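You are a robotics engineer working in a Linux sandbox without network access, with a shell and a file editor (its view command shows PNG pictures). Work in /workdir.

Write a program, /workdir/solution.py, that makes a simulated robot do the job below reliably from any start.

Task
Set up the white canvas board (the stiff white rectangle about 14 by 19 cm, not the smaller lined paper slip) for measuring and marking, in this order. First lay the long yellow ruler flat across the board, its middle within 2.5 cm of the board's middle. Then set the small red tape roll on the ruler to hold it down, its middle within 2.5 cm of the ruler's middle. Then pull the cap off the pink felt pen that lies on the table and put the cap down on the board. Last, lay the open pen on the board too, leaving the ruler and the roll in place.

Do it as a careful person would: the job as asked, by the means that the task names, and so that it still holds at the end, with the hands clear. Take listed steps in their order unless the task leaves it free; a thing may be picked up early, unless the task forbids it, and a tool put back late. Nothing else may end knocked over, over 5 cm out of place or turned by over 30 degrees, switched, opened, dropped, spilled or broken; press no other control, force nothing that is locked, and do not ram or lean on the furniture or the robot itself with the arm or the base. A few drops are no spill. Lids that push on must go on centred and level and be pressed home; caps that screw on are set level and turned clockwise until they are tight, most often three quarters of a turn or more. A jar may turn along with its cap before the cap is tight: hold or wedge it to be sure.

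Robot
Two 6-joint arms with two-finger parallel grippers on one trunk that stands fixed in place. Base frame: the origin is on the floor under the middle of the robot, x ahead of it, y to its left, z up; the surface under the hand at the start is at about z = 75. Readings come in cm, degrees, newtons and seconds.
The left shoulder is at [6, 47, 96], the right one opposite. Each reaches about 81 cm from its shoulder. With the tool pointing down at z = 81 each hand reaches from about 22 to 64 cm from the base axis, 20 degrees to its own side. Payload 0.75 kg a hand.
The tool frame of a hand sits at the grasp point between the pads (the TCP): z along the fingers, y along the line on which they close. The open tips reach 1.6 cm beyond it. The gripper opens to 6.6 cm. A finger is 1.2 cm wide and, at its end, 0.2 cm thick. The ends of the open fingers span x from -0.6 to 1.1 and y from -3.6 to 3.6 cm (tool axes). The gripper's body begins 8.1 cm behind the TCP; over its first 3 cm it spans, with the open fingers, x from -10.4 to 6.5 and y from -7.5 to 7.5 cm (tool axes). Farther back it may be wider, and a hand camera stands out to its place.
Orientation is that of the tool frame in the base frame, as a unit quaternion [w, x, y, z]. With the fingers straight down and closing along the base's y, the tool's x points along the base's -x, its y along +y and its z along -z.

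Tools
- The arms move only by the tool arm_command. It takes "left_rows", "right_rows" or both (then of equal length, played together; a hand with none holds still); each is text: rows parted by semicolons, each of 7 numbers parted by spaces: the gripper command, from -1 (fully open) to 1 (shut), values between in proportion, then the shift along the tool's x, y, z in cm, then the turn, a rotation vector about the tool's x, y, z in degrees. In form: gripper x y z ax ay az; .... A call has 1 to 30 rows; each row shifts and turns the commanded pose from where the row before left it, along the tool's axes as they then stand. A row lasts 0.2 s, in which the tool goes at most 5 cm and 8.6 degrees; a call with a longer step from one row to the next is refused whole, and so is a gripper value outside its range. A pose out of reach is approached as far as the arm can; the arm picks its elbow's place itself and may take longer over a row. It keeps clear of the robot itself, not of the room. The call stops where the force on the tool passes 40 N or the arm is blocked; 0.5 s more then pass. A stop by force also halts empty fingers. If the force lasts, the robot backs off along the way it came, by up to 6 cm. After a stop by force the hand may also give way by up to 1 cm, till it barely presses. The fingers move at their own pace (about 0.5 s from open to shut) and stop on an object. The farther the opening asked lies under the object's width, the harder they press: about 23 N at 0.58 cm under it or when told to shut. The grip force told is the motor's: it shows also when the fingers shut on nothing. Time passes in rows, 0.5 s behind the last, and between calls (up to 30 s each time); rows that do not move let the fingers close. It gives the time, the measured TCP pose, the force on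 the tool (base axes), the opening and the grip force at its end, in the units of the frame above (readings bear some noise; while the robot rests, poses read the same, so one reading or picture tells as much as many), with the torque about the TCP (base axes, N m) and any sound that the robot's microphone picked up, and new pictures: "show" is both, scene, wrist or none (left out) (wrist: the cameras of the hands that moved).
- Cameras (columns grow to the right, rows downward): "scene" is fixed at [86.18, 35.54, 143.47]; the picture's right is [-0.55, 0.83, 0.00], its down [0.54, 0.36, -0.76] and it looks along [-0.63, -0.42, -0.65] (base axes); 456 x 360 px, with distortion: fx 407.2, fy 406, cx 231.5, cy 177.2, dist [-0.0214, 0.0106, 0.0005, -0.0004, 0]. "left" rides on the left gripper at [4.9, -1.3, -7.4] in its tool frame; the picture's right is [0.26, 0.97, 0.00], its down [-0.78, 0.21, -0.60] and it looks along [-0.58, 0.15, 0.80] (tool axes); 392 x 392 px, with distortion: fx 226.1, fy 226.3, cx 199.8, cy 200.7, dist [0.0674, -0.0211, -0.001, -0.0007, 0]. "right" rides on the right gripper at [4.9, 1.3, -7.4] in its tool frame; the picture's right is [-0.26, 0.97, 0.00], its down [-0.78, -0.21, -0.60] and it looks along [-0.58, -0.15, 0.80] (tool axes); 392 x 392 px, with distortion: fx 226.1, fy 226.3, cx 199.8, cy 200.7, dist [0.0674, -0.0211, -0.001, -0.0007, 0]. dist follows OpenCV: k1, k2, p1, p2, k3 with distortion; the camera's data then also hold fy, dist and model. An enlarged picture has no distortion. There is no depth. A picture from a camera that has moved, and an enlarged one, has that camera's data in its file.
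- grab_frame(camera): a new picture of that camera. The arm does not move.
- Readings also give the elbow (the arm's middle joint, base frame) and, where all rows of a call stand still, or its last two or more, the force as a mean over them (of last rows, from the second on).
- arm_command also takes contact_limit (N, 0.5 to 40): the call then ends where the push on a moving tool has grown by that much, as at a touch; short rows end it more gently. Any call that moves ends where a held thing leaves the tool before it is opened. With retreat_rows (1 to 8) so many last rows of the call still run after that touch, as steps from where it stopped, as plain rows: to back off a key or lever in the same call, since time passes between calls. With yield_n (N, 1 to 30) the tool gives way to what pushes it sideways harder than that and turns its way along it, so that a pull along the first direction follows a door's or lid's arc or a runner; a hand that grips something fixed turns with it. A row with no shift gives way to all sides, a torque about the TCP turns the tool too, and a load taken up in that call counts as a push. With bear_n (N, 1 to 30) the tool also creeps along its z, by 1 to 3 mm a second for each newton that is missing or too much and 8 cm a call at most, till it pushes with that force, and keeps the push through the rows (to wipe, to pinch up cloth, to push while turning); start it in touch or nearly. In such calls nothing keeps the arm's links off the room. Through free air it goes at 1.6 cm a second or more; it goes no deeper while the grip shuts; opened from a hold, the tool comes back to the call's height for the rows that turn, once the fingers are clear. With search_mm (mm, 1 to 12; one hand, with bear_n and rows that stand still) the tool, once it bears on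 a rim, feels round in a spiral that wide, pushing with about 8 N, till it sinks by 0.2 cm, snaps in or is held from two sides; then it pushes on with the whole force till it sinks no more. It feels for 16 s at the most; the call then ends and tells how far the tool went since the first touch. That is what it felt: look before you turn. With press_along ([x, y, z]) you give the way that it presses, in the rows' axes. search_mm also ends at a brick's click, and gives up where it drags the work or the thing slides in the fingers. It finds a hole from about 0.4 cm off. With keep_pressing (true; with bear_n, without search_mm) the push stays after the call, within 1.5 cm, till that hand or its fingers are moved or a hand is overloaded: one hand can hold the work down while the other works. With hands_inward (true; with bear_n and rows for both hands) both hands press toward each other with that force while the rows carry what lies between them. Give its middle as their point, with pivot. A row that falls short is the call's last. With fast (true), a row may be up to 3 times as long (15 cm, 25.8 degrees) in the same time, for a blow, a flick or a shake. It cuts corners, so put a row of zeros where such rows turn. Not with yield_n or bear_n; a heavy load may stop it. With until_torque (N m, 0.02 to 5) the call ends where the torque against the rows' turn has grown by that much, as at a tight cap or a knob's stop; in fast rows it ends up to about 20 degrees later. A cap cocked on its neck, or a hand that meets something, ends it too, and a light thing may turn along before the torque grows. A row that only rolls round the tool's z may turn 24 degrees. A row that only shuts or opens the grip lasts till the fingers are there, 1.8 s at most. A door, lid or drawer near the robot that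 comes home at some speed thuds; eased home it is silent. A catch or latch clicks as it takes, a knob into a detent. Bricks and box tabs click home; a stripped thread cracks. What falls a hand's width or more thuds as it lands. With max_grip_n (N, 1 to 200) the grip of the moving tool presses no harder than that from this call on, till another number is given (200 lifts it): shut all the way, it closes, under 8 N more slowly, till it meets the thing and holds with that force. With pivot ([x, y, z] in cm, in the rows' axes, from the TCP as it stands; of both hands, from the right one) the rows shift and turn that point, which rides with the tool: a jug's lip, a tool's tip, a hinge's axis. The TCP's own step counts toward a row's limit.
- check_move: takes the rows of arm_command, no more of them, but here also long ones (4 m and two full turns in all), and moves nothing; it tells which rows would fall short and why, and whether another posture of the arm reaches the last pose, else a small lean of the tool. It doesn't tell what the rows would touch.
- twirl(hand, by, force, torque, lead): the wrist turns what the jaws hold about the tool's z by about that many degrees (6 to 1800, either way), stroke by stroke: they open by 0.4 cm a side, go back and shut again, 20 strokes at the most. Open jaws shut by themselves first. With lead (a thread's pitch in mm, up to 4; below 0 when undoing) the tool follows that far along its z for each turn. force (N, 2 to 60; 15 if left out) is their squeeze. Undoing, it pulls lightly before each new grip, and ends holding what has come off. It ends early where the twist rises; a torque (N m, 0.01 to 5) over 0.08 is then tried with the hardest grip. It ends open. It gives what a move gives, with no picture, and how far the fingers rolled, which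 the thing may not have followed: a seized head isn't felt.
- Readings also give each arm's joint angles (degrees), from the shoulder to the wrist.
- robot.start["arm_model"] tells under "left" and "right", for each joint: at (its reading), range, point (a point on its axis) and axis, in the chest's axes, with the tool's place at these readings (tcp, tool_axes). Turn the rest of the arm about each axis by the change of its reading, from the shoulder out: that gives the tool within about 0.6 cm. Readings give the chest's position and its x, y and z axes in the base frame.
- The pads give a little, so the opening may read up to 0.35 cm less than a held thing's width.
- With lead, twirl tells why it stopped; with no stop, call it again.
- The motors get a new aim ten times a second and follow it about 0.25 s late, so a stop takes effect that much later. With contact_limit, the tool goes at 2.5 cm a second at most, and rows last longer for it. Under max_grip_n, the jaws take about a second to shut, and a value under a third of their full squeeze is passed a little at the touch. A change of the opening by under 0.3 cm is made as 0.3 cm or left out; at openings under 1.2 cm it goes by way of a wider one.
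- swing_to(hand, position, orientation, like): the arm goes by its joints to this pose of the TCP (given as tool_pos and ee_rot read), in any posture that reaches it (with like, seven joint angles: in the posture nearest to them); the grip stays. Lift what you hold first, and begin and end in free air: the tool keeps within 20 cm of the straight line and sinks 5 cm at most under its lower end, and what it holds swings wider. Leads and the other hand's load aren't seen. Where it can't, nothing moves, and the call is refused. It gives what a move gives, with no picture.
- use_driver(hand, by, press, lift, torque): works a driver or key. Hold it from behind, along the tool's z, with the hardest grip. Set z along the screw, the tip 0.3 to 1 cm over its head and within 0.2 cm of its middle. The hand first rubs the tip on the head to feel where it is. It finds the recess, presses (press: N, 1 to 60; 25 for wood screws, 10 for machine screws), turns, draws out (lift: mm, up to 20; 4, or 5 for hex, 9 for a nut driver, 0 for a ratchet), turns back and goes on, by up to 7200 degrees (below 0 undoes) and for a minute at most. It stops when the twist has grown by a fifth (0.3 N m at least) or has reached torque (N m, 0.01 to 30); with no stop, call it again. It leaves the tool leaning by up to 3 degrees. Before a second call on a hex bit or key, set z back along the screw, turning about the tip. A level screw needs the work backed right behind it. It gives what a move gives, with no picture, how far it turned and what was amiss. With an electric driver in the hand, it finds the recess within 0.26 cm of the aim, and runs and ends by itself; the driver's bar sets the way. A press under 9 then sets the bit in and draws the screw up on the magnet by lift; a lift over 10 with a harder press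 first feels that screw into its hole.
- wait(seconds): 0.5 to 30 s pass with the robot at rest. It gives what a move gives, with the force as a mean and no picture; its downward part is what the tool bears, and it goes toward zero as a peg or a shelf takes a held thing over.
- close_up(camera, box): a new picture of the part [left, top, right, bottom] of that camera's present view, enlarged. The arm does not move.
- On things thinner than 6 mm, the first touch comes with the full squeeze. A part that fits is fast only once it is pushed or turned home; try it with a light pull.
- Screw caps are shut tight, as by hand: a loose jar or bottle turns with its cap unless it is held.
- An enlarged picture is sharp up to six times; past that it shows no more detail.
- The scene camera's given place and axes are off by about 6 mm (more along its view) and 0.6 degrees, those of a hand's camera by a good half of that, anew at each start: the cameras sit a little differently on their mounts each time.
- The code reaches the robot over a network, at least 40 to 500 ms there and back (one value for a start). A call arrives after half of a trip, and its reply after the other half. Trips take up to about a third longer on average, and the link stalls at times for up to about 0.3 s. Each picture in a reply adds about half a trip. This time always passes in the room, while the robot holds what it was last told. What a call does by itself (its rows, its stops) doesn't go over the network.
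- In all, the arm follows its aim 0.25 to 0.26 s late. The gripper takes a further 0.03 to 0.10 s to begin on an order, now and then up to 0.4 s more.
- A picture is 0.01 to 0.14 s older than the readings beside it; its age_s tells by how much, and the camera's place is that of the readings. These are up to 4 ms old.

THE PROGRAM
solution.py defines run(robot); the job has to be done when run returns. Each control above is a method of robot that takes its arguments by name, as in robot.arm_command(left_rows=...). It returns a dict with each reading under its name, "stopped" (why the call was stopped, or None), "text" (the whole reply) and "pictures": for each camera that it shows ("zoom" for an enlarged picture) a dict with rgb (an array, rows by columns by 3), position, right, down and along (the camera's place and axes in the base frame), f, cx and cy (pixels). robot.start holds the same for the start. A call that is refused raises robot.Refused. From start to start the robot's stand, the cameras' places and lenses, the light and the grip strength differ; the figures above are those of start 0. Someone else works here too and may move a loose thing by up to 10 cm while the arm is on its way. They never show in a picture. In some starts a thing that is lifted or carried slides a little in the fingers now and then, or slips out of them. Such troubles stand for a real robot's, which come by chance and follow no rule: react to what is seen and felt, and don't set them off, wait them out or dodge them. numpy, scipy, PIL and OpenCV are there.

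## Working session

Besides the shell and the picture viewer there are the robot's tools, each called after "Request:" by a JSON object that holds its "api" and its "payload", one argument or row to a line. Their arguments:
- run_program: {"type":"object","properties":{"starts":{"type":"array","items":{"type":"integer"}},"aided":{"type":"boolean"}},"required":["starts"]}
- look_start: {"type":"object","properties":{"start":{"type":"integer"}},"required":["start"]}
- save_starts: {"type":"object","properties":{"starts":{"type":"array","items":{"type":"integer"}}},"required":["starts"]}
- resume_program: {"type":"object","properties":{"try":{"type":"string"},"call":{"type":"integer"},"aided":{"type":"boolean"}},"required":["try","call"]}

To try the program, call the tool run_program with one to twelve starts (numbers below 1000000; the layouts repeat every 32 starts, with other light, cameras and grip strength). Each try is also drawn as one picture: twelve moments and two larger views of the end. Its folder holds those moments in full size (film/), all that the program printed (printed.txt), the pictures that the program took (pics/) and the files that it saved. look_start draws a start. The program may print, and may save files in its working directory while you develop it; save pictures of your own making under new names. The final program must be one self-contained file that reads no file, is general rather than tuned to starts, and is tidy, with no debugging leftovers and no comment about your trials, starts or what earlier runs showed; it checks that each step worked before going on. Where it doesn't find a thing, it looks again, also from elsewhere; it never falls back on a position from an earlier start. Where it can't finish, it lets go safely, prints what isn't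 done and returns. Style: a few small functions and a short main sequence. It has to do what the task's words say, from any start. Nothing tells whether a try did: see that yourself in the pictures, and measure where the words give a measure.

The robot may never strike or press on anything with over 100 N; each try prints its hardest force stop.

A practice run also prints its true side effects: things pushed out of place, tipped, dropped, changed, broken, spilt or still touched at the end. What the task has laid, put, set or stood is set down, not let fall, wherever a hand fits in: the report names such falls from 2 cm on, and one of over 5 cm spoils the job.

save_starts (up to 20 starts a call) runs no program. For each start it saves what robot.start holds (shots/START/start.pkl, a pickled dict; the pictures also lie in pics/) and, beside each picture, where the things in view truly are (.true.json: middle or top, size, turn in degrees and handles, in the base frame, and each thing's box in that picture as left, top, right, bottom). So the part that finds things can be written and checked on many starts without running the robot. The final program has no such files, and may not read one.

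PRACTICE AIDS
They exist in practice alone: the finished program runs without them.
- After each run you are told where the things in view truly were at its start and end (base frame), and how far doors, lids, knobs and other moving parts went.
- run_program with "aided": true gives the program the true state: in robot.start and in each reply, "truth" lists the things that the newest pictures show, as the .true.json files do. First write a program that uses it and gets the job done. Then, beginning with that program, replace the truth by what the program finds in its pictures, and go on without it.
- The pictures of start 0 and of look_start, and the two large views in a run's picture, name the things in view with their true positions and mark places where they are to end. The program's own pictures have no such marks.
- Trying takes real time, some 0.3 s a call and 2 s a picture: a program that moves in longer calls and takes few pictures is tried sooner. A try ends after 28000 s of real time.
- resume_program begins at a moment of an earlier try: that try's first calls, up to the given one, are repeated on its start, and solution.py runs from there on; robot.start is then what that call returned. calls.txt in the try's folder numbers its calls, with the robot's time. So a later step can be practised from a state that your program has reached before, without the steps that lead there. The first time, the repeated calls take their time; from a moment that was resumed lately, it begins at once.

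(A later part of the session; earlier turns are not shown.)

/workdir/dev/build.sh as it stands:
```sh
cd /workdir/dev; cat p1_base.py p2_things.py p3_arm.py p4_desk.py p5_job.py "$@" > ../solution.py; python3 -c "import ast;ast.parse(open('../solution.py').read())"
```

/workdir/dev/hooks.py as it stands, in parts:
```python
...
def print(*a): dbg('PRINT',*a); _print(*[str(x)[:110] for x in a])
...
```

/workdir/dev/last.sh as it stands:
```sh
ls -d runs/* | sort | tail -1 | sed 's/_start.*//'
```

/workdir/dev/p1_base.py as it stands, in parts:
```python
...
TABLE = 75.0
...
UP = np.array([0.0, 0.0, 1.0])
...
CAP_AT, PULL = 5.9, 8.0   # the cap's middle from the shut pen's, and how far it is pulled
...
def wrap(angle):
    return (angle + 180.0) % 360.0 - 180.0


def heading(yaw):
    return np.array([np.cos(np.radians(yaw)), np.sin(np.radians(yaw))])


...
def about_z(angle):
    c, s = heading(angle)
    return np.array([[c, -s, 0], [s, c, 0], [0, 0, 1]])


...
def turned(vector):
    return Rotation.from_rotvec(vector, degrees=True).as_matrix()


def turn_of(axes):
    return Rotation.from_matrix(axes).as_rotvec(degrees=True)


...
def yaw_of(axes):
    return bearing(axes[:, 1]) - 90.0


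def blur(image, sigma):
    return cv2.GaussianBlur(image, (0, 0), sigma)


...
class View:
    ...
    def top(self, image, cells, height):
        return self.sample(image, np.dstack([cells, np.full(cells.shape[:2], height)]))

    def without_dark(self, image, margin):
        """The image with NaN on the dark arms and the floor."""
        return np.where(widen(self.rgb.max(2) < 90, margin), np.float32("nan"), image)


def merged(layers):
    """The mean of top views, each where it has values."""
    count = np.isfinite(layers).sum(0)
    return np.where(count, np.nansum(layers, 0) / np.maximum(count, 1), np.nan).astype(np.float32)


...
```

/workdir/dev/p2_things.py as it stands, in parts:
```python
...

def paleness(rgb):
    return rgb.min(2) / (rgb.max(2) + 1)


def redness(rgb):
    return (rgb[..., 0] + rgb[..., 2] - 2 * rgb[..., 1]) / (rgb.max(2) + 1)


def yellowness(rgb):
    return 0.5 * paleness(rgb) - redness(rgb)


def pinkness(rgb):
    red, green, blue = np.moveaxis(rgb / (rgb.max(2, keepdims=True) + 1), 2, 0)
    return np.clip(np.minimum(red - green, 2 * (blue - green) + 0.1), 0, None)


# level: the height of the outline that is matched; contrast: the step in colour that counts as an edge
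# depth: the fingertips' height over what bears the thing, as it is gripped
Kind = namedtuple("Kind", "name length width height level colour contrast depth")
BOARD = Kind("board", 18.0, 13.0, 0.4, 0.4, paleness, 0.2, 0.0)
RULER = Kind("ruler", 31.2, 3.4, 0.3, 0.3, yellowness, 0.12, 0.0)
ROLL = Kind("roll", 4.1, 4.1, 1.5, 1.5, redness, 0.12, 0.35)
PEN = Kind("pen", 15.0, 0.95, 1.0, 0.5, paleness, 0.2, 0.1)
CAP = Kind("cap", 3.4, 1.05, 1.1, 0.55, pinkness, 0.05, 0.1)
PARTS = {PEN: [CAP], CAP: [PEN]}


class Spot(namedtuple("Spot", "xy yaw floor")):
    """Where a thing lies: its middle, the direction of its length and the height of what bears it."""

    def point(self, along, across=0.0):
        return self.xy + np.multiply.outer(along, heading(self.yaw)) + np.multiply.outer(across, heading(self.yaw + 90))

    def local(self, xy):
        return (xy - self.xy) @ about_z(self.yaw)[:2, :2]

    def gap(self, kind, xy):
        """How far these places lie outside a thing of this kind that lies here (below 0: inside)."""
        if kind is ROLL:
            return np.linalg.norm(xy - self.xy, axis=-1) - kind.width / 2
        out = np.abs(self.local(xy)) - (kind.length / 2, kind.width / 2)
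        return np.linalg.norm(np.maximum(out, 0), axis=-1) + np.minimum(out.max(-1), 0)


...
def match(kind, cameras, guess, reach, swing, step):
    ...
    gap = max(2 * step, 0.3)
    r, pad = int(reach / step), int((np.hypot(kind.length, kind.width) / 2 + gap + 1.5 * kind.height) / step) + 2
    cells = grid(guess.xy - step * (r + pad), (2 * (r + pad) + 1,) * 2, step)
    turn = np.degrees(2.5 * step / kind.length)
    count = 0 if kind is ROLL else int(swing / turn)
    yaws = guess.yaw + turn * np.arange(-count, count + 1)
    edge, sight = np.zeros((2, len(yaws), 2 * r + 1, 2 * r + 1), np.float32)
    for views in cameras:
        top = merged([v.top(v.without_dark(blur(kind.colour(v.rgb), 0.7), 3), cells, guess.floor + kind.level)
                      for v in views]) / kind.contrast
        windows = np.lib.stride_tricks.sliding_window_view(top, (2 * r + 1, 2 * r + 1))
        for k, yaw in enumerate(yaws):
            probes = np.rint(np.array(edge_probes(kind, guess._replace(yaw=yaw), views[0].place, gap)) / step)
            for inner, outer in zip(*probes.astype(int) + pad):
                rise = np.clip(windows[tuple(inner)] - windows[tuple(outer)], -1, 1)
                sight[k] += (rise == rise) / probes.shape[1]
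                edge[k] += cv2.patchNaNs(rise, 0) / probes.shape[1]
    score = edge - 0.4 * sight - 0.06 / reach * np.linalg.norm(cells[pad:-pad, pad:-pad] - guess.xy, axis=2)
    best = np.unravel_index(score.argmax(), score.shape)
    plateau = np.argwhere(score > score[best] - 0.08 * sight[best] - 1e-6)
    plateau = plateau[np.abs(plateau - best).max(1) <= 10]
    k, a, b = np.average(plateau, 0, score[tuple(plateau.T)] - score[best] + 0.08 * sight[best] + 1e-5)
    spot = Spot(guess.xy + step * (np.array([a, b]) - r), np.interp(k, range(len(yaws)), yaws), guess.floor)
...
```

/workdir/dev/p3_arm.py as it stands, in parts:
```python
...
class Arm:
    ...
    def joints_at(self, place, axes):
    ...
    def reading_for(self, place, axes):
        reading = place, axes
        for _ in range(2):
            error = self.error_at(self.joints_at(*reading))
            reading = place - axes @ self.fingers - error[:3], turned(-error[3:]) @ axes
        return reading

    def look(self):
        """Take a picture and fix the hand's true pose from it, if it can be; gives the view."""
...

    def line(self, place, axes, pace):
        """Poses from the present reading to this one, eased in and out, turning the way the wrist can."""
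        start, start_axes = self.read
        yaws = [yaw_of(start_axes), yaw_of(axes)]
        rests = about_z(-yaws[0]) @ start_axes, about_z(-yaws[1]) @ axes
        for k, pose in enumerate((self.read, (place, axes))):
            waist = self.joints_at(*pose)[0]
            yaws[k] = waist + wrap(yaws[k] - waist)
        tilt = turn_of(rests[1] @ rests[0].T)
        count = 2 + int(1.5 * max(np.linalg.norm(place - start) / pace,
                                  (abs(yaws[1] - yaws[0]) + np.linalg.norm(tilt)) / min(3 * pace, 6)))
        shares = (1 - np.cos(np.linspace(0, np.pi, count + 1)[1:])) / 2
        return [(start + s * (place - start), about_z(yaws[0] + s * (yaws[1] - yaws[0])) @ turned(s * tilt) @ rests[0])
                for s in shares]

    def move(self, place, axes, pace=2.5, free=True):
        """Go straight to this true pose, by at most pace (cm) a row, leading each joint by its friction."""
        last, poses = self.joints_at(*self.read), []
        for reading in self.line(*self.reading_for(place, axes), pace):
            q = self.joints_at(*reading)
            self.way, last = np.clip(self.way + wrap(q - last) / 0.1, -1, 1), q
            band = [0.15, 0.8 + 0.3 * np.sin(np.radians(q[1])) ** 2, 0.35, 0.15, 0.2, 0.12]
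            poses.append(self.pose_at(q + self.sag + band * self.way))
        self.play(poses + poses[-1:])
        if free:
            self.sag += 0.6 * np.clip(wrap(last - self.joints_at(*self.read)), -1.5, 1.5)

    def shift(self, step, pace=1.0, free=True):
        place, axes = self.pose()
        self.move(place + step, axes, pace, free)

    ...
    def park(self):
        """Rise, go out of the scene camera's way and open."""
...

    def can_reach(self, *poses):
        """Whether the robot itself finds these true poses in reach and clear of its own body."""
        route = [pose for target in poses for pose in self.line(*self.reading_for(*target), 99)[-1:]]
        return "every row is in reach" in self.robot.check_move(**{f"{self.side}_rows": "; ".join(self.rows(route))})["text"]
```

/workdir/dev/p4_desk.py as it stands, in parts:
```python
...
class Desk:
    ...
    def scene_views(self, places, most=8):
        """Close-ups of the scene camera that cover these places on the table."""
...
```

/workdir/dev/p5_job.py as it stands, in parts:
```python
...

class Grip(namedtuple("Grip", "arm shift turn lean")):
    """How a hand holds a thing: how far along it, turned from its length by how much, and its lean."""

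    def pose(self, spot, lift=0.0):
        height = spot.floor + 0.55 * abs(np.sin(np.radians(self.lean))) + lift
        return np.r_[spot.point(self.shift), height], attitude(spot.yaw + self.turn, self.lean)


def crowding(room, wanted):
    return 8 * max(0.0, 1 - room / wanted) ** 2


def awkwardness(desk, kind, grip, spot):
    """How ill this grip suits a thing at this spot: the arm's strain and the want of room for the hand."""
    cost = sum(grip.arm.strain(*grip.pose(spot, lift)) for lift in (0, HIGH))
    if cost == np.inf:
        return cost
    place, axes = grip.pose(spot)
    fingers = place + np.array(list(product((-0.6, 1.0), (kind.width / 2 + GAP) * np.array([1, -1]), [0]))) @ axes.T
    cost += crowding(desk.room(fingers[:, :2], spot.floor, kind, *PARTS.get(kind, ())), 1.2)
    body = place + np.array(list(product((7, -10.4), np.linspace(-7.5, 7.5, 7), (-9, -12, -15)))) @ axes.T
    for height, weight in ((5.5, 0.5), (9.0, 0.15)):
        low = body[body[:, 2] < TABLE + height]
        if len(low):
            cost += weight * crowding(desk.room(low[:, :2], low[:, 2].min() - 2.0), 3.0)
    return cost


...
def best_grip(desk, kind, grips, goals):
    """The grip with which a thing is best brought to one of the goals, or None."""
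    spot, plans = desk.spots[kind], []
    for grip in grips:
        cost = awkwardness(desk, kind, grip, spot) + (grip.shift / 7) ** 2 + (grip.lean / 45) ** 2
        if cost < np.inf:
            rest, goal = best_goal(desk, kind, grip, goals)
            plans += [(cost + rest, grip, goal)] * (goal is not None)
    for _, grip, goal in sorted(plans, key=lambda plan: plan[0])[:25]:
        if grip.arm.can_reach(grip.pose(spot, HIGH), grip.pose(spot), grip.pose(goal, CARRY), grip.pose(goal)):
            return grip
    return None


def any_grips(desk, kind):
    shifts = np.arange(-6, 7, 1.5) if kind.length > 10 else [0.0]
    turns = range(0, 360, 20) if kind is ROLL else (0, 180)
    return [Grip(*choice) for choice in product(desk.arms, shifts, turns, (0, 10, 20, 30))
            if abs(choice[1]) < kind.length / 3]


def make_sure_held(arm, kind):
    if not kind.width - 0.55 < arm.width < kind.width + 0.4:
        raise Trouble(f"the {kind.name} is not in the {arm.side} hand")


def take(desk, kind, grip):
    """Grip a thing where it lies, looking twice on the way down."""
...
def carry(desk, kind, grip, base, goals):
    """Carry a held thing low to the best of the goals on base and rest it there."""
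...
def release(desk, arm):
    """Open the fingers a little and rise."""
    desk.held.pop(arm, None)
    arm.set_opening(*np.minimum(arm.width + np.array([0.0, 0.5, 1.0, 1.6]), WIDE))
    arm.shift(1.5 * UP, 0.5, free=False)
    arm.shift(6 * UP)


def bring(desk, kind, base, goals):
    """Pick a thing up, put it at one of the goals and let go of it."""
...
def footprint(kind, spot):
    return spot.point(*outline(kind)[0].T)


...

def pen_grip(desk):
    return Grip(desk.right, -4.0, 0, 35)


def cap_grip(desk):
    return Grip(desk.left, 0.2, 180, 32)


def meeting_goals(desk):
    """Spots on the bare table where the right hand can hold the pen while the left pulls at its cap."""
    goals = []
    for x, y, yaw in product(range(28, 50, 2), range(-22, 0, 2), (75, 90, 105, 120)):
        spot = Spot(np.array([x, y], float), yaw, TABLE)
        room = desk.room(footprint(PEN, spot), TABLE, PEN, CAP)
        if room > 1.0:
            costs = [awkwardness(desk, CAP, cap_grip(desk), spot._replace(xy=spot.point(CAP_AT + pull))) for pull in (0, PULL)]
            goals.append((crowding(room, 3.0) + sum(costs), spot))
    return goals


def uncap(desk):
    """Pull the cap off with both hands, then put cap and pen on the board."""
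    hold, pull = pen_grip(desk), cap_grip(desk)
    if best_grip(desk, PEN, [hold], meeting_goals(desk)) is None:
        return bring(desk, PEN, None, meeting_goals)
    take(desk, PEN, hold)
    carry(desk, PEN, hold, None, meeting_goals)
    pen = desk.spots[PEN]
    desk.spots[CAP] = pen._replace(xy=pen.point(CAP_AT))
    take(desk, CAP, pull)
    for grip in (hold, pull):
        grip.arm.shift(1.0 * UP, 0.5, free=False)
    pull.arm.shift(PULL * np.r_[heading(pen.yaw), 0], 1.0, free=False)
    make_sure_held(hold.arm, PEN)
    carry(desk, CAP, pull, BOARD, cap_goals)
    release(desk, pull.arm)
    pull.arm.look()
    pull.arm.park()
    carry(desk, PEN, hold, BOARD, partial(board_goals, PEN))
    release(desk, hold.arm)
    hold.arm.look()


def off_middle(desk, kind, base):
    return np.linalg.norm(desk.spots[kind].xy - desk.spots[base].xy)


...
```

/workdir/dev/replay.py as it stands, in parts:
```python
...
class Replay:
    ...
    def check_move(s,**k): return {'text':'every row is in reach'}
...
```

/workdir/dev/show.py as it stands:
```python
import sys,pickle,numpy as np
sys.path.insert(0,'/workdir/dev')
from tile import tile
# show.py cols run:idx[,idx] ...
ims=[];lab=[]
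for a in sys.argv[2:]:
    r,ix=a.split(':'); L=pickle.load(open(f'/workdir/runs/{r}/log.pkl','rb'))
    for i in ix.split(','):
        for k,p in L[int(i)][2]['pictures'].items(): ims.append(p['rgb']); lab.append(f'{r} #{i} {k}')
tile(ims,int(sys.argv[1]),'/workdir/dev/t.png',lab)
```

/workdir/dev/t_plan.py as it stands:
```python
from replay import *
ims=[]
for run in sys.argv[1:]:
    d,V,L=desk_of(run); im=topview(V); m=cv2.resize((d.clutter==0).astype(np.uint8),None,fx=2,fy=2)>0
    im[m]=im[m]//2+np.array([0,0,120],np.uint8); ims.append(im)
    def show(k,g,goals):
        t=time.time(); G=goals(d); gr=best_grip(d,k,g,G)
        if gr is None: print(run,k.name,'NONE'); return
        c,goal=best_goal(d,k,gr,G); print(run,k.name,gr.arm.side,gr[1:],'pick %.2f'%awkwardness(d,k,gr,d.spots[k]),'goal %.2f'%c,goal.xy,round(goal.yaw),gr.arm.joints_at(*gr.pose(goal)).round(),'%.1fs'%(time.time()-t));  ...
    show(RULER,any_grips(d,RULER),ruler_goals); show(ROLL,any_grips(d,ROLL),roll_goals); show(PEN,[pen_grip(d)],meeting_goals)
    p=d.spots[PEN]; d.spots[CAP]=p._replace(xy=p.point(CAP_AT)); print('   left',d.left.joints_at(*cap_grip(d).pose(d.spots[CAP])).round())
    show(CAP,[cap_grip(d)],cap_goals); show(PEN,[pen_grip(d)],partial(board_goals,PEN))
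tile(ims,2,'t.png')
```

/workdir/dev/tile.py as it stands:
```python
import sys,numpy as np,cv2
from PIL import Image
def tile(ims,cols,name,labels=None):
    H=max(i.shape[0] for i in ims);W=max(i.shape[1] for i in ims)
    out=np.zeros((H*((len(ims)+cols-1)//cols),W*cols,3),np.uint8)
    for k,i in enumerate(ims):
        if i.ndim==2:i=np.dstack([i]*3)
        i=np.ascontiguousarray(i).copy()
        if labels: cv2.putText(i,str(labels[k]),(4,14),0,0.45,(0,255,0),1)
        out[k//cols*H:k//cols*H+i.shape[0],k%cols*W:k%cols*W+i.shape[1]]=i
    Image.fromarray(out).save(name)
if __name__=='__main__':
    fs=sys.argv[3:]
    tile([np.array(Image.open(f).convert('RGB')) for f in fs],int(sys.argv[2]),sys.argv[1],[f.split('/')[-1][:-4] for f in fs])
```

View /workdir/dev/t.png

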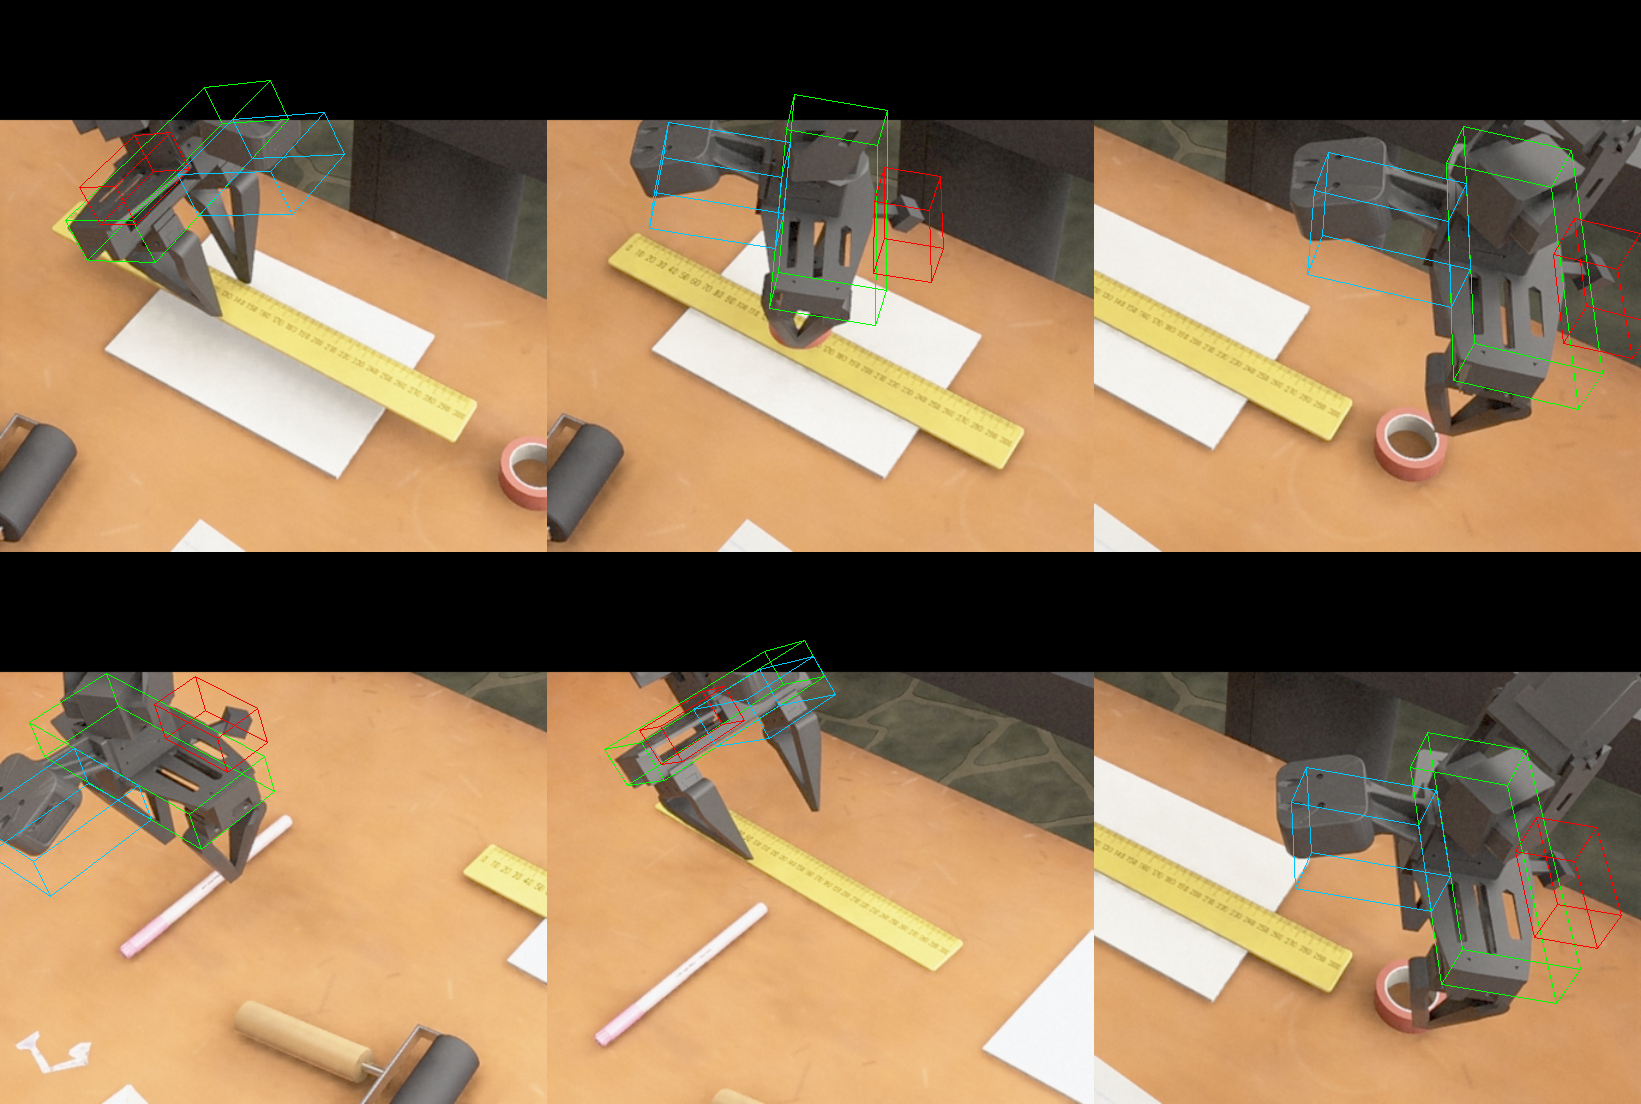

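```bash
cd /workdir/dev; python3 - <<'E'
s=open('p2_things.py').read()
a=s.index("def paleness"); b=s.index("class Spot")
s=s[:a]+'''def paleness(rgb):
    return rgb.min(2) / (rgb.max(2) + 1) / 0.2


def redness(rgb):
    return (rgb[..., 0] + rgb[..., 2] - 2 * rgb[..., 1]) / (rgb.max(2) + 1) / 0.12


def yellowness(rgb):
    return -redness(rgb)


def pinkness(rgb):
    red, green, blue = np.moveaxis(rgb / (rgb.max(2, keepdims=True) + 1), 2, 0)
    return np.clip(np.minimum(red - green, 2 * (blue - green) + 0.1), 0, None) / 0.05


# level: the height of the outline that is matched; colours: measures that rise by 1 or more at its edge;
# depth: the fingertips' height over what bears the thing, as it is gripped
Kind = namedtuple("Kind", "name length width height level colours depth")
BOARD = Kind("board", 18.0, 13.0, 0.4, 0.4, (paleness,), 0.0)
RULER = Kind("ruler", 31.2, 3.4, 0.3, 0.3, (yellowness, paleness), 0.0)
ROLL = Kind("roll", 4.1, 4.1, 1.5, 1.5, (redness,), 0.35)
PEN = Kind("pen", 15.0, 0.95, 1.0, 0.5, (paleness,), 0.1)
CAP = Kind("cap", 3.4, 1.05, 1.1, 0.55, (pinkness,), 0.1)
PARTS = {PEN: [CAP], CAP: [PEN]}


'''+s[b:]
a=s.index("        top = merged([v.top"); b=s.index("        for k, yaw in enumerate(yaws)")
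s=s[:a]+'''        tops = [merged([v.top(v.without_dark(blur(colour(v.rgb), 0.7), 3), cells, guess.floor + kind.level) for v in views])
                for colour in kind.colours]
        windows = np.lib.stride_tricks.sliding_window_view(np.array(tops), (2 * r + 1, 2 * r + 1), (1, 2))
'''+s[b:]
s=s.replace("rise = np.clip(windows[tuple(inner)] - windows[tuple(outer)], -1, 1)","rise = np.clip((windows[:, inner[0], inner[1]] - windows[:, outer[0], outer[1]]).max(0), -1, 1)")
open('p2_things.py','w').write(s)

s=open('p3_arm.py').read()
a=s.index("    def line(self"); b=s.index("    def move(self")
s=s[:a]+'''    def line(self, start, end, pace):
        """Poses from start to end, eased in and out, turning the way the wrist can."""
        yaws, rests = [], []
        for place, axes in (start, end):
            waist = self.joints_at(place, axes)[0]
            yaws.append(waist + wrap(yaw_of(axes) - waist))
            rests.append(about_z(-yaws[-1]) @ axes)
        step, turn, tilt = end[0] - start[0], yaws[1] - yaws[0], turn_of(rests[1] @ rests[0].T)
        count = 2 + int(1.5 * max(np.linalg.norm(step), (abs(turn) + np.linalg.norm(tilt)) / 2.5) / pace)
        return [(start[0] + s * step, about_z(yaws[0] + s * turn) @ turned(s * tilt) @ rests[0])
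                for s in (1 - np.cos(np.linspace(0, np.pi, count + 1)[1:])) / 2]

'''+s[b:]
s=s.replace("for reading in self.line(*self.reading_for(place, axes), pace):","for reading in self.line(self.read, self.reading_for(place, axes), pace):")
a=s.index("    def can_reach(self")
s=s[:a]+'''    def can_follow(self, *poses):
        """Whether the way through these true poses is within the arm's limits and clear of the robot itself."""
        stops = [self.read] + [self.reading_for(*pose) for pose in poses]
        route = [pose for start, end in zip(stops, stops[1:]) for pose in self.line(start, end, 20)]
        if min(self.joints_at(*pose)[4] for pose in route) < 11:
            return False
        rows = self.rows(route[::-(len(route) // 31 + 1)][::-1])
        return "every row is in reach" in self.robot.check_move(**{f"{self.side}_rows": "; ".join(rows)})["text"]
'''
open('p3_arm.py','w').write(s)

s=open('p5_job.py').read()
s=s.replace("grip.arm.can_reach(","grip.arm.can_follow(")
s=s.replace("""    body = place + np.array(list(product((7, -10.4), np.linspace(-7.5, 7.5, 7), (-9, -12, -15)))) @ axes.T
""","""    body = place + BODY @ axes.T
""")
s=s.replace("""class Grip(namedtuple""","""BODY = np.array([[x, side * y, z] for side in (1, -1) for x, y, z in (       # the gripper's outer corners
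    (6.5, 2.0, -9.0), (6.5, 2.0, -11.5), (3.0, 4.0, -9.7), (3.0, 7.5, -9.7), (-3.0, 7.5, -9.7), (-10.4, 2.5, -9.7))])


class Grip(namedtuple""")
a=s.index("def pen_grip(desk)"); b=s.index("def off_middle")
s=s[:a]+'''def pen_grip(desk):
    return Grip(desk.right, -4.8, 0, 35)


def cap_grip(desk):
    return Grip(desk.left, 0.2, 180, 35)


def meeting_cost(desk, pen):
    """How ill a spot of the shut pen suits the right hand holding it while the left pulls at its cap."""
    cost = awkwardness(desk, PEN, pen_grip(desk), pen)
    for pull in (0, PULL):
        if cost < np.inf:
            cost += awkwardness(desk, CAP, cap_grip(desk), pen._replace(xy=pen.point(CAP_AT + pull)))
    return cost


def meeting_goals(desk):
    goals = []
    for x, y, yaw in product(range(26, 50, 2), range(-22, 0, 2), (75, 90, 105, 120)):
        spot = Spot(np.array([x, y], float), yaw, TABLE)
        room = desk.room(footprint(PEN, spot), TABLE, PEN, CAP)
        if room > 1.0:
            goals.append((crowding(room, 3.0) + meeting_cost(desk, spot), spot))
    return goals


def uncap(desk):
    """Pull the cap off with both hands, then put cap and pen on the board."""
    hold, pull = pen_grip(desk), cap_grip(desk)
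    goals = meeting_goals(desk)
    if meeting_cost(desk, desk.spots[PEN]) > min(cost for cost, _ in goals) + 2:
        bring(desk, PEN, None, lambda desk: goals)
        return False
    take(desk, PEN, hold)
    pen = desk.spots[PEN]
    desk.spots[CAP] = pen._replace(xy=pen.point(CAP_AT))
    take(desk, CAP, pull)
    for grip in (hold, pull):
        grip.arm.shift(1.0 * UP, 0.5, free=False)
    pull.arm.shift(PULL * np.r_[heading(pen.yaw), 0], 1.0, free=False)
    make_sure_held(hold.arm, PEN)
    pull.arm.look(); hold.arm.look(); desk.scene_views(pen.point(np.linspace(-8,16,9)),1)
    carry(desk, CAP, pull, BOARD, cap_goals)
    release(desk, pull.arm)
    pull.arm.look()
    pull.arm.park()
    carry(desk, PEN, hold, BOARD, partial(board_goals, PEN))
    release(desk, hold.arm)
    hold.arm.look()
    return True


'''+s[b:]
s=s.replace("""            else:
                uncap(desk)
                clear_hands""","""            elif uncap(desk):
                clear_hands""")
open('p5_job.py','w').write(s)
s=open('t_plan.py').read()
s=s.replace("show(PEN,[pen_grip(d)],meeting_goals)","print(sorted([(round(c,1),*s.xy.tolist(),s.yaw) for c,s in meeting_goals(d)])[:4]); show(PEN,any_grips(d,PEN),meeting_goals)")
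open('t_plan.py','w').write(s)
E
python3 t_plan.py 006_start0 006_start1 006_start2 | sed 's/np.float64//g'; sh build.sh hooks.py
```

```text
006_start0 ruler right ((6.0), 180, 10) pick 0.08 goal 0.60 [40.29  6.43] -89 [ 52.  66.  47.   7.  60. -42.] 0.4s
006_start0 roll left (0.0, 320, 0) pick 0.00 goal 0.04 [40.29  6.43] -30 [-50.  60.  57.  -0.  62.  20.] 0.1s
[((3.3), 38.0, -20.0, 105), ((3.8), 32.0, -18.0, 90), ((3.8), 38.0, -18.0, 105), ((3.9), 32.0, -20.0, 90)]
006_start0 pen right ((0.0), 0, 0) pick 0.01 goal 3.59 [ 38. -20.] 105 [ 40.  44.  93.   0.  44. -65.] 0.3s
   left [-61.  72.  43. -15.  32.  25.]
006_start0 cap left (0.2, 180, 35) pick 1.59 goal 1.13 [35.73  2.97] 91 [-47.  50.  89. -60.  27.  94.] 0.1s
006_start0 pen right (-4.8, 0, 35) pick 0.25 goal 0.79 [44.88  7.08] 91 [ 43.  66.  55.  40.  41. -73.] 0.0s
006_start1 ruler right ((1.5), 180, 10) pick 0.35 goal 0.14 [33.12  4.42] -90 [ 60.  62.  56.   6.  54. -34.] 0.2s
006_start1 roll left (0.0, 320, 0) pick 0.00 goal 0.01 [33.12  4.42] -30 [-58.  55.  67.  -0.  58.  12.] 0.1s
[((1.6), 46.0, -12.0, 105), ((2.8), 32.0, -22.0, 105), ((3.4), 42.0, -12.0, 90), ((3.5), 44.0, -12.0, 90)]
006_start1 pen right ((0.0), 0, 0) pick 0.01 goal 1.90 [ 46. -12.] 105 [ 41.  61.  57.   0.  62. -64.] 0.3s
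   left [-49.  67.  53. -29.  31.  46.]
006_start1 cap left (0.2, 180, 35) pick 0.08 goal 1.33 [28.53  1.  ] 90 [-56.  46.  96. -69.  20.  97.] 0.1s
006_start1 pen right (-4.8, 0, 35) pick 0.14 goal 0.76 [37.72  5.03] 90 [ 48.  55.  78.  50.  30. -83.] 0.0s
006_start2 ruler right ((3.0), 180, 0) pick 0.11 goal 0.19 [30.53  4.22] -90 [ 63.  62.  54.   0.  64. -27.] 0.2s
006_start2 roll left (0.0, 320, 0) pick 0.00 goal 0.01 [30.53  4.22] -30 [-60.  53.  71.  -0.  56.  10.] 0.1s
[((2.3), 40.0, -12.0, 90), ((2.7), 40.0, -4.0, 90), ((2.8), 40.0, -14.0, 90), ((2.8), 40.0, -8.0, 90)]
006_start2 pen right ((0.0), 0, 0) pick 0.01 goal 2.43 [ 40. -12.] 90 [ 46.  53.  73.   0.  54. -44.] 0.3s
   left [-50.  65.  58. -39.  36.  68.]
006_start2 cap left (0.2, 180, 35) pick 0.68 goal 2.25 [26.45  0.79] 90 [-59.  45.  99. -74.  18.  99.] 0.1s
006_start2 pen right (-4.8, 0, 35) pick 0.14 goal 0.77 [35.12  4.85] 90 [ 50.  52.  83.  54.  27. -86.] 0.0s
```

Request:
{"api": "run_program", "payload": {
  "starts": [1],
  "aided": true
}}

```text
start 1: the program ran to its end; ended at 358 s after 195 calls; force stops 0; side effects: none; picture: runs/009_start1/film.png
truly, at the start (base frame, cm): ruler middle [29.0, -25.0, 75.1], turned 90.0 degrees; canvas board middle [35.0, 6.0, 75.2], turned 90.0 degrees; paper tape roll middle [35.0, 25.0, 75.7], turned 90.0 degrees; felt pen middle [47.3, -25.0, 75.5], turned 90.0 degrees; felt pen cap middle [53.5, -25.0, 75.5], turned 90.0 degrees; rubber roller middle [53.4, -6.6, 76.2], turned 98.0 degrees; lamp cut-out middle [62.6, -22.6, 75.0], its own corners [[63.6, -25.3, 75.0], [63.9, -22.1, 75.0], [60.8, -21.4, 75.0], [62.1, -25.0, 75.0]], 100% lying open; lined note slip middle [52.5, 15.5, 75.0], its own corners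 [[55.7, 8.8, 75.0], [56.8, 21.5, 75.0], [49.3, 22.2, 75.0], [48.2, 9.5, 75.0]], 100% lying open; roller drum middle [52.5, 0.0, 76.6], turned to 0.6 degrees (shut 0.0, open 360.0); envelope cut-out middle [63.5, -14.6, 75.0], its own corners [[64.8, -17.3, 75.0], [65.5, -12.2, 75.1], [62.2, -11.7, 75.1], [61.5, -16.9, 75.0]], 100% lying open; pencil middle [62.4, -43.9, 84.0], turned 80.0 degrees; felt pen cap middle [59.2, -50.1, 88.6], turned -41.0 degrees; rubber stamp middle [51.0, 28.5, 78.9], turned 105.0 degrees; pen cup middle [62.2, -47.4, 79.6], turned 90.0 degrees; camera cut-out middle [63.4, -3.5, 75.0], its own corners [[64.2, -5.7, 75.0], [65.1, -2.0, 75.1], [62.9, -1.4, 75.1], [62.0, -5.1, 75.0]], 100% lying open; paper burnisher middle [61.5, 10.0, 75.3], turned 102.0 degrees
truly, at the end (base frame, cm): ruler middle [34.6, 6.1, 75.5], turned 90.0 degrees; canvas board middle [34.9, 6.0, 75.2], turned 90.0 degrees; paper tape roll middle [35.1, 5.9, 76.4], turned 89.0 degrees; felt pen middle [39.4, 5.2, 75.9], turned 180.0 degrees; felt pen cap middle [58.1, -48.4, 89.4], turned -91.0 degrees; gel pen cap middle [59.2, -44.7, 88.2], turned 172.0 degrees; felt pen cap middle [59.2, -50.1, 88.6], turned -41.0 degrees; ballpoint pen cap middle [60.6, -43.7, 87.6], turned 127.0 degrees; permanent marker cap middle [62.0, -47.4, 87.7], turned 90.0 degrees; whiteboard marker cap middle [62.0, -49.1, 87.1], turned 28.0 degrees; paint marker cap middle [63.6, -48.5, 86.4], turned 124.0 degrees; felt pen middle [59.0, -48.1, 83.0], turned -91.0 degrees; highlighter cap middle [63.6, -46.5, 84.8], turned -121.0 degrees; pencil middle [62.4, -43.9, 84.0], turned 80.0 degrees; felt pen middle [59.9, -49.5, 82.6], turned -41.0 degrees; ballpoint pen middle [60.9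, -44.4, 82.1], turned 127.0 degrees
truly, parts that move: roller drum turns from 0 (shut) to 360 (open) degrees: 0.6 at the start, 0.6 to 0.6 on the way, 0.6 at the end; binder clip jaw turns from 0 (shut) to 35 (open) degrees: -0 at the start, -0 to -0 on the way, -0 at the end; binder clip jaw turns from 0 (shut) to 35 (open) degrees: -0 at the start, -0 to -0 on the way, -0 at the end; binder clip jaw turns from 0 (shut) to 35 (open) degrees: -0 at the start, -0 to -0 on the way, -0 at the end; box lid turns from 0 (shut) to 188 (open) degrees: 188 at the start, 188 to 188 on the way, 188 at the end; ink pad lid turns from 0 (shut) to 180 (open) degrees: 180 at the start, 180 to 180 on the way, 180 at the end
```

```bash
cd /workdir; f=$(sh dev/last.sh)_start1/out.txt; grep -n "TAKE\|PRINT\|check_move\|False" $f | cut -c1-200; awk '/TAKE pen/{c++} c>=2' $f | cut -c1-180 | head -90
```

```text
8:TAKE ruler right (np.float64(1.5), 180, 10)
23:#25 r LOOK False like 0.22 chg [0. 0. 0.] [0. 0. 0.] fing [ 0.55  0.25 -0.1 ]
39:TAKE roll left (0.0, 300, 0)
70:TAKE pen right (np.float64(0.0), 0, 0)
100:TAKE pen right (-4.8, 0, 35)
113:TAKE cap left (0.2, 180, 35)
129:#153 l LOOK False like 0.00 chg [0. 0. 0.] [0. 0. 0.] fing [ 0.7   0.   -0.16]
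TAKE pen right (-4.8, 0, 35)
#120 r move [ 47.7 -17.   87.3] err [-0.33  0.11 -0.18] [-0.6 -0.1  0.4] F [-18.  -8.   0.] w 6.6 
#121 r move [ 47.7 -17.   82.8] err [-0.12  0.35 -0.2 ] [-0.1 -0.   0.1] F [-3. -1.  5.] w 6.6 
#122 r LOOK True like 0.54 chg [0.14 0.06 0.  ] [ 0.4 -0.1  0.1] fing [ 0.57  0.25 -0.1 ]
#123   see pen [ 46.43 -12.11] yaw 104.8 floor 75.0 edge 1.00 sight 1.82
#124 r move [ 47.7 -16.8  78.3] err [-0.02  0.02  0.03] [0.  0.1 0.3] F [1. 0. 5.] w 6.6 
#125 r LOOK True like 0.66 chg [ 0.05  0.   -0.06] [0.2 0.2 0.2] fing [ 0.57  0.25 -0.1 ]
#126   see pen [ 46.43 -12.04] yaw 104.9 floor 75.0 edge 1.00 sight 1.87
#127 r open 3.2 w 3.1 grip 0.0 F [-1.  0.  3.] at [ 47.68 -16.79  78.18] felt pen[48.1, -11.4, 75.5]y-165t90
#128 r move [ 47.7 -16.7  76.2] err [-0.03 -0.06  0.06] [0.  0.3 0.2] F [-1. -1.  5.] w 3.1 
#129 r move [ 47.7 -16.7  75.4] err [-0.06  0.04  0.08] [-0.1  0.1  0.1] F [-8. -6.  8.] w 3.07 
#132 r LOWERED [-0.01  0.05  0.09] Fz [7.5, 8.9, 11.5, -0.5]
#133 r open 0.0 w 0.77 grip 33.0 F [-2. -1.  0.] at [ 47.69 -16.64  75.54] felt pen[48.1, -11.4, 75.5]y-165t90
TAKE cap left (0.2, 180, 35)
#135 l move [44.9 -6.1 87.3] err [-0.48 -0.37 -0.15] [ 0.6  0.  -0.3] F [-19.  20.  -2.] w 6.55 
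#136 l move [44.9 -6.1 82.8] err [-0.05 -0.18 -0.06] [ 0.1 -0.5 -0.6] F [ 3. -3.  5.] w 6.55 
#137 l LOOK True like 0.55 chg [0.67 0.14 0.29] [ 0.1 -0.6 -0.2] fing [ 0.7   0.   -0.16]
#138   see cap [44.97 -6.52] yaw 104.9 floor 75.0 edge 0.72 sight 1.50
#139 l move [44.9 -6.3 78.3] err [-0.02 -0.17  0.12] [-0.2 -0.1  0.1] F [ 5. -4.  5.] w 6.55 
#140 l LOOK True like 0.66 chg [ 0.02  0.02 -0.1 ] [-0.2  0.2 -0.1] fing [ 0.7   0.   -0.16]
#141   see cap [44.97 -6.4 ] yaw 104.9 floor 75.0 edge 1.00 sight 1.44
#142 l open 3.2 w 3.26 grip 0.0 F [-2.  3.  4.] at [44.77 -6.4  77.96] felt pen[48.1, -11.3, 75.6]y-165t90 felt pen cap[46.5, -5.3, 75.6]y-165t90
#143 l move [44.9 -6.2 76.2] err [-0.26 -0.04 -0.25] [ 0.2  0.6 -0.3] F [-1.  1.  6.] w 3.26 
#144 l move [44.9 -6.2 75.4] err [ 0.01 -0.07  0.16] [-0.3 -0.2  0. ] F [ 4. -5.  5.] w 3.26 
#148 l LOWERED [ 0.06 -0.08  0.13] Fz [10.0, 9.4, 10.6, -2.9]
#149 l open 0.0 w 0.91 grip 32.9 F [-5.  5. -0.] at [45.   -6.26 75.59] felt pen[48.1, -11.3, 75.6]y-166t90 felt pen cap[46.6, -5.3, 75.7]y-166t90
#150 r move [ 47.7 -16.6  76.5] err [-0.14 -0.04 -0.66] [-0.4  0.5 -0.3] F [ 15.   8. -12.] w 0.79 felt pen[48.0, -11.5, 75.8]y-166t91
#151 l move [45.  -6.3 76.6] err [-0.12 -0.03 -0.42] [0.2 0.  0. ] F [ 17. -19. -10.] w 0.91 felt pen[48.0, -11.4, 76.3]y-166t90 felt pen cap[46.5, -5.4, 76.2]y-165t90
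#152 l move [42.8  1.4 76.2] err [-0.12  0.13 -0.16] [-0.2  0.2  0.2] F [ 14. -13.  -9.] w 0.91 ruler[34.7, 6.1, 75.5]y90t0 paper tape roll[35.1, 5.9, 76.4]y90t0 felt pen cap[44.5,
#153 l LOOK False like 0.00 chg [0. 0. 0.] [0. 0. 0.] fing [ 0.7   0.   -0.16]
#154 r LOOK True like 0.50 chg [-0.03  0.    0.  ] [-0.1 -0.3  0. ] fing [ 0.57  0.25 -0.1 ]
#156 l move [42.7  1.6 78.8] err [-0.05  0.24 -0.09] [ 0.2 -0.   0.4] F [ 6. -7. -8.] w 0.91 ruler[34.7, 6.1, 75.5]y90t0 paper tape roll[35.1, 5.9, 76.4]y90t0 felt pen cap[44.5, 2.
#157 l move [28.5  1.2 78.8] err [ 0.09 -0.17  0.18] [-0.2 -0.6  0.1] F [ 7. -8. -7.] w 0.89 ruler[34.7, 6.1, 75.5]y90t0 paper tape roll[35.1, 5.9, 76.4]y90t0 felt pen cap[30.4, 1.
#158 l LOOK True like 0.61 chg [-0.3  -0.15 -0.06] [-0.5 -0.1 -0. ] fing [ 0.7   0.   -0.16]
#159   see board [33.12  5.05] yaw -89.9 floor 75.0 edge 0.84 sight 1.21
#160 l move [28.5  1.2 76.6] err [ 0.28 -0.04  0.24] [-0.3 -0.2  0.3] F [-9.  9.  6.] w 0.89 ruler[34.7, 6.1, 75.5]y90t0 paper tape roll[35.1, 5.9, 76.4]y90t0 felt pen cap[30.8, 2.
#161 l move [28.5  1.2 75.8] err [ 0.09 -0.15  0.34] [-0.4 -0.3 -0.1] F [0. 0. 5.] w 0.89 ruler[34.7, 6.1, 75.5]y90t0 paper tape roll[35.1, 5.9, 76.4]y90t0 felt pen cap[30.6, 2.2, 
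#165 l LOWERED [ 0.04 -0.16  0.05] Fz [5.1, 7.2, 8.6, -4.8]
#166 l open 2.5 w 2.5 grip 0.0 F [ 4. -6. -5.] at [28.55  1.09 75.84] ruler[34.6, 6.1, 75.5]y90t0 paper tape roll[35.1, 5.9, 76.4]y89t0 felt pen cap[30.5, 2.2, 75.9]y179t90
#167 l move [28.5  1.1 77.3] err [-0.04  0.   -0.02] [-0.1 -0.3 -0.5] F [  8. -12. -11.] w 2.5 
#168 l move [28.5  1.1 83.3] err [-0.04  0.11 -0.13] [ 0.4 -0.  -0.6] F [-1. -2. -9.] w 2.5 
#169 l LOOK True like 0.69 chg [0.08 0.09 0.33] [ 0.4 -0.1 -0.1] fing [ 0.7   0.   -0.16]
#170 l move [28.6  1.3 87. ] err [-0.02  0.28 -0.13] [ 0.2 -0.1  0.1] F [ -2.   1. -10.] w 2.5 
#172 l move [ 33.   46.1 114. ] err [-0.27  0.23 -0.22] [-0.9 -0.1  0.2] F [-10.  -2. -11.] w 2.5 
#173 l open 6.6 w 6.6 grip 0.1 F [-10.  -2. -11.] at [ 32.75  46.31 113.8 ] 
#174 r move [ 47.5 -16.7  78.8] err [-0.11 -0.09 -0.49] [ 0.   0.  -0.4] F [17.  8. -9.] w 0.79 felt pen[47.9, -11.6, 78.2]y-166t91
#175 r move [37.7  0.3 78.8] err [0.16 0.03 0.14] [-0.3 -0.4  0.4] F [-11. -12.   5.] w 0.79 ruler[34.6, 6.1, 75.5]y90t0 paper tape roll[35.1, 5.9, 76.4]y89t0 felt pen[39.3, 5.9, 7
#176 r LOOK True like 0.44 chg [-0.17  0.65 -0.27] [-0.1 -1.3  0.4] fing [ 0.57  0.25 -0.1 ]
#177   see board [33.16  5.09] yaw -89.3 floor 75.0 edge 0.93 sight 1.00
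#178 r move [37.7  0.3 76.6] err [-0.08  0.12  0.06] [-0.1 -0.3 -0. ] F [1. 1. 6.] w 0.79 ruler[34.6, 6.1, 75.5]y90t0 paper tape roll[35.1, 5.9, 76.4]y89t0 felt pen[39.2, 5.3, 77.0
#179 r move [37.7  0.3 75.8] err [0.03 0.01 0.01] [-0.1 -0.  -0.2] F [-11. -10.   6.] w 0.79 ruler[34.6, 6.1, 75.5]y90t0 paper tape roll[35.1, 5.9, 76.4]y89t0 felt pen[39.4, 5.2, 7
#180 r LOWERED [0.07 0.01 0.02] Fz [5.5, 6.3, -1.3]
#181 r open 2.4 w 2.4 grip 0.1 F [ 1.  2. -0.] at [37.82  0.29 75.82] ruler[34.6, 6.1, 75.5]y90t0 paper tape roll[35.1, 5.9, 76.4]y89t0 felt pen[39.4, 5.2, 75.9]y180t90 felt pen ca
#182 r move [37.8  0.3 77.3] err [-0.09 -0.17 -0.42] [-0.5  0.3 -0.1] F [10. 10. -9.] w 2.4 
#183 r move [37.7  0.1 82.9] err [ 0.03 -0.17 -0.37] [-0.5  0.5  0. ] F [ 1.  2. -9.] w 2.4 
#184 r LOOK True like 0.58 chg [-0.04 -0.2   0.36] [ 0.7  1.3 -0.1] fing [ 0.57  0.25 -0.1 ]
#185 r move [37.7 -0.2 87. ] err [-0.02 -0.11 -0.08] [ 0.1 -0.   0.1] F [ 3.  1. -8.] w 2.4 
#187 r move [ 33.  -46.1 114. ] err [-0.31  0.22  0.15] [ 1.5 -0.4  0.8] F [-11.   1. -12.] w 2.4 
#188 r open 6.6 w 6.6 grip 0.0 F [-11.   1. -12.] at [ 32.67 -45.87 114.19] 
cpu 50
```

View /workdir/runs/009_start1/film.png

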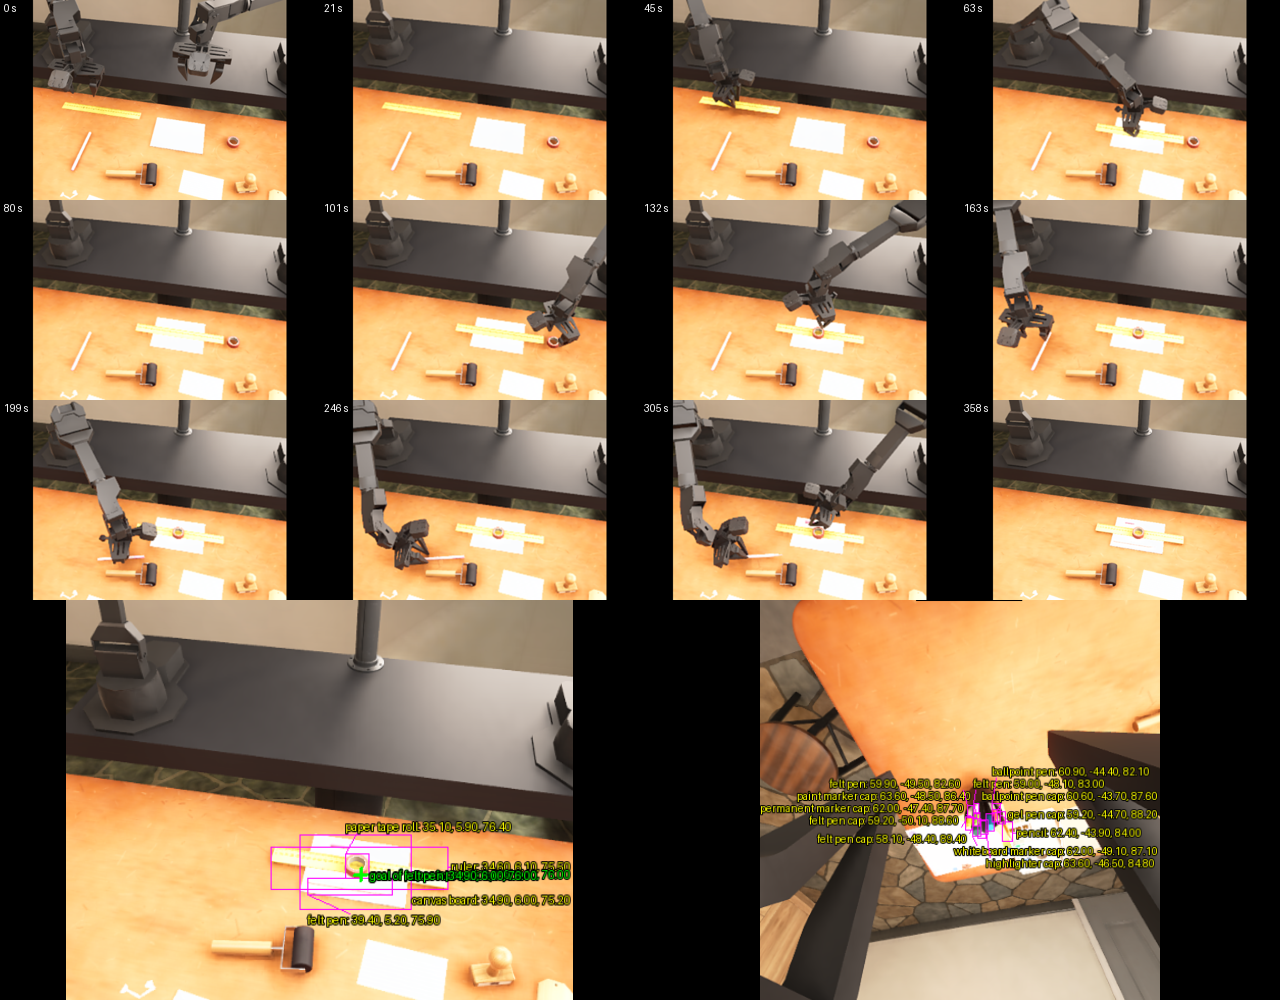

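```bash
cd /workdir; python3 dev/show.py 4 009_start1:140,141,153,154,155,169,176,184,189,190,191,192
```

```text
(no output)
```

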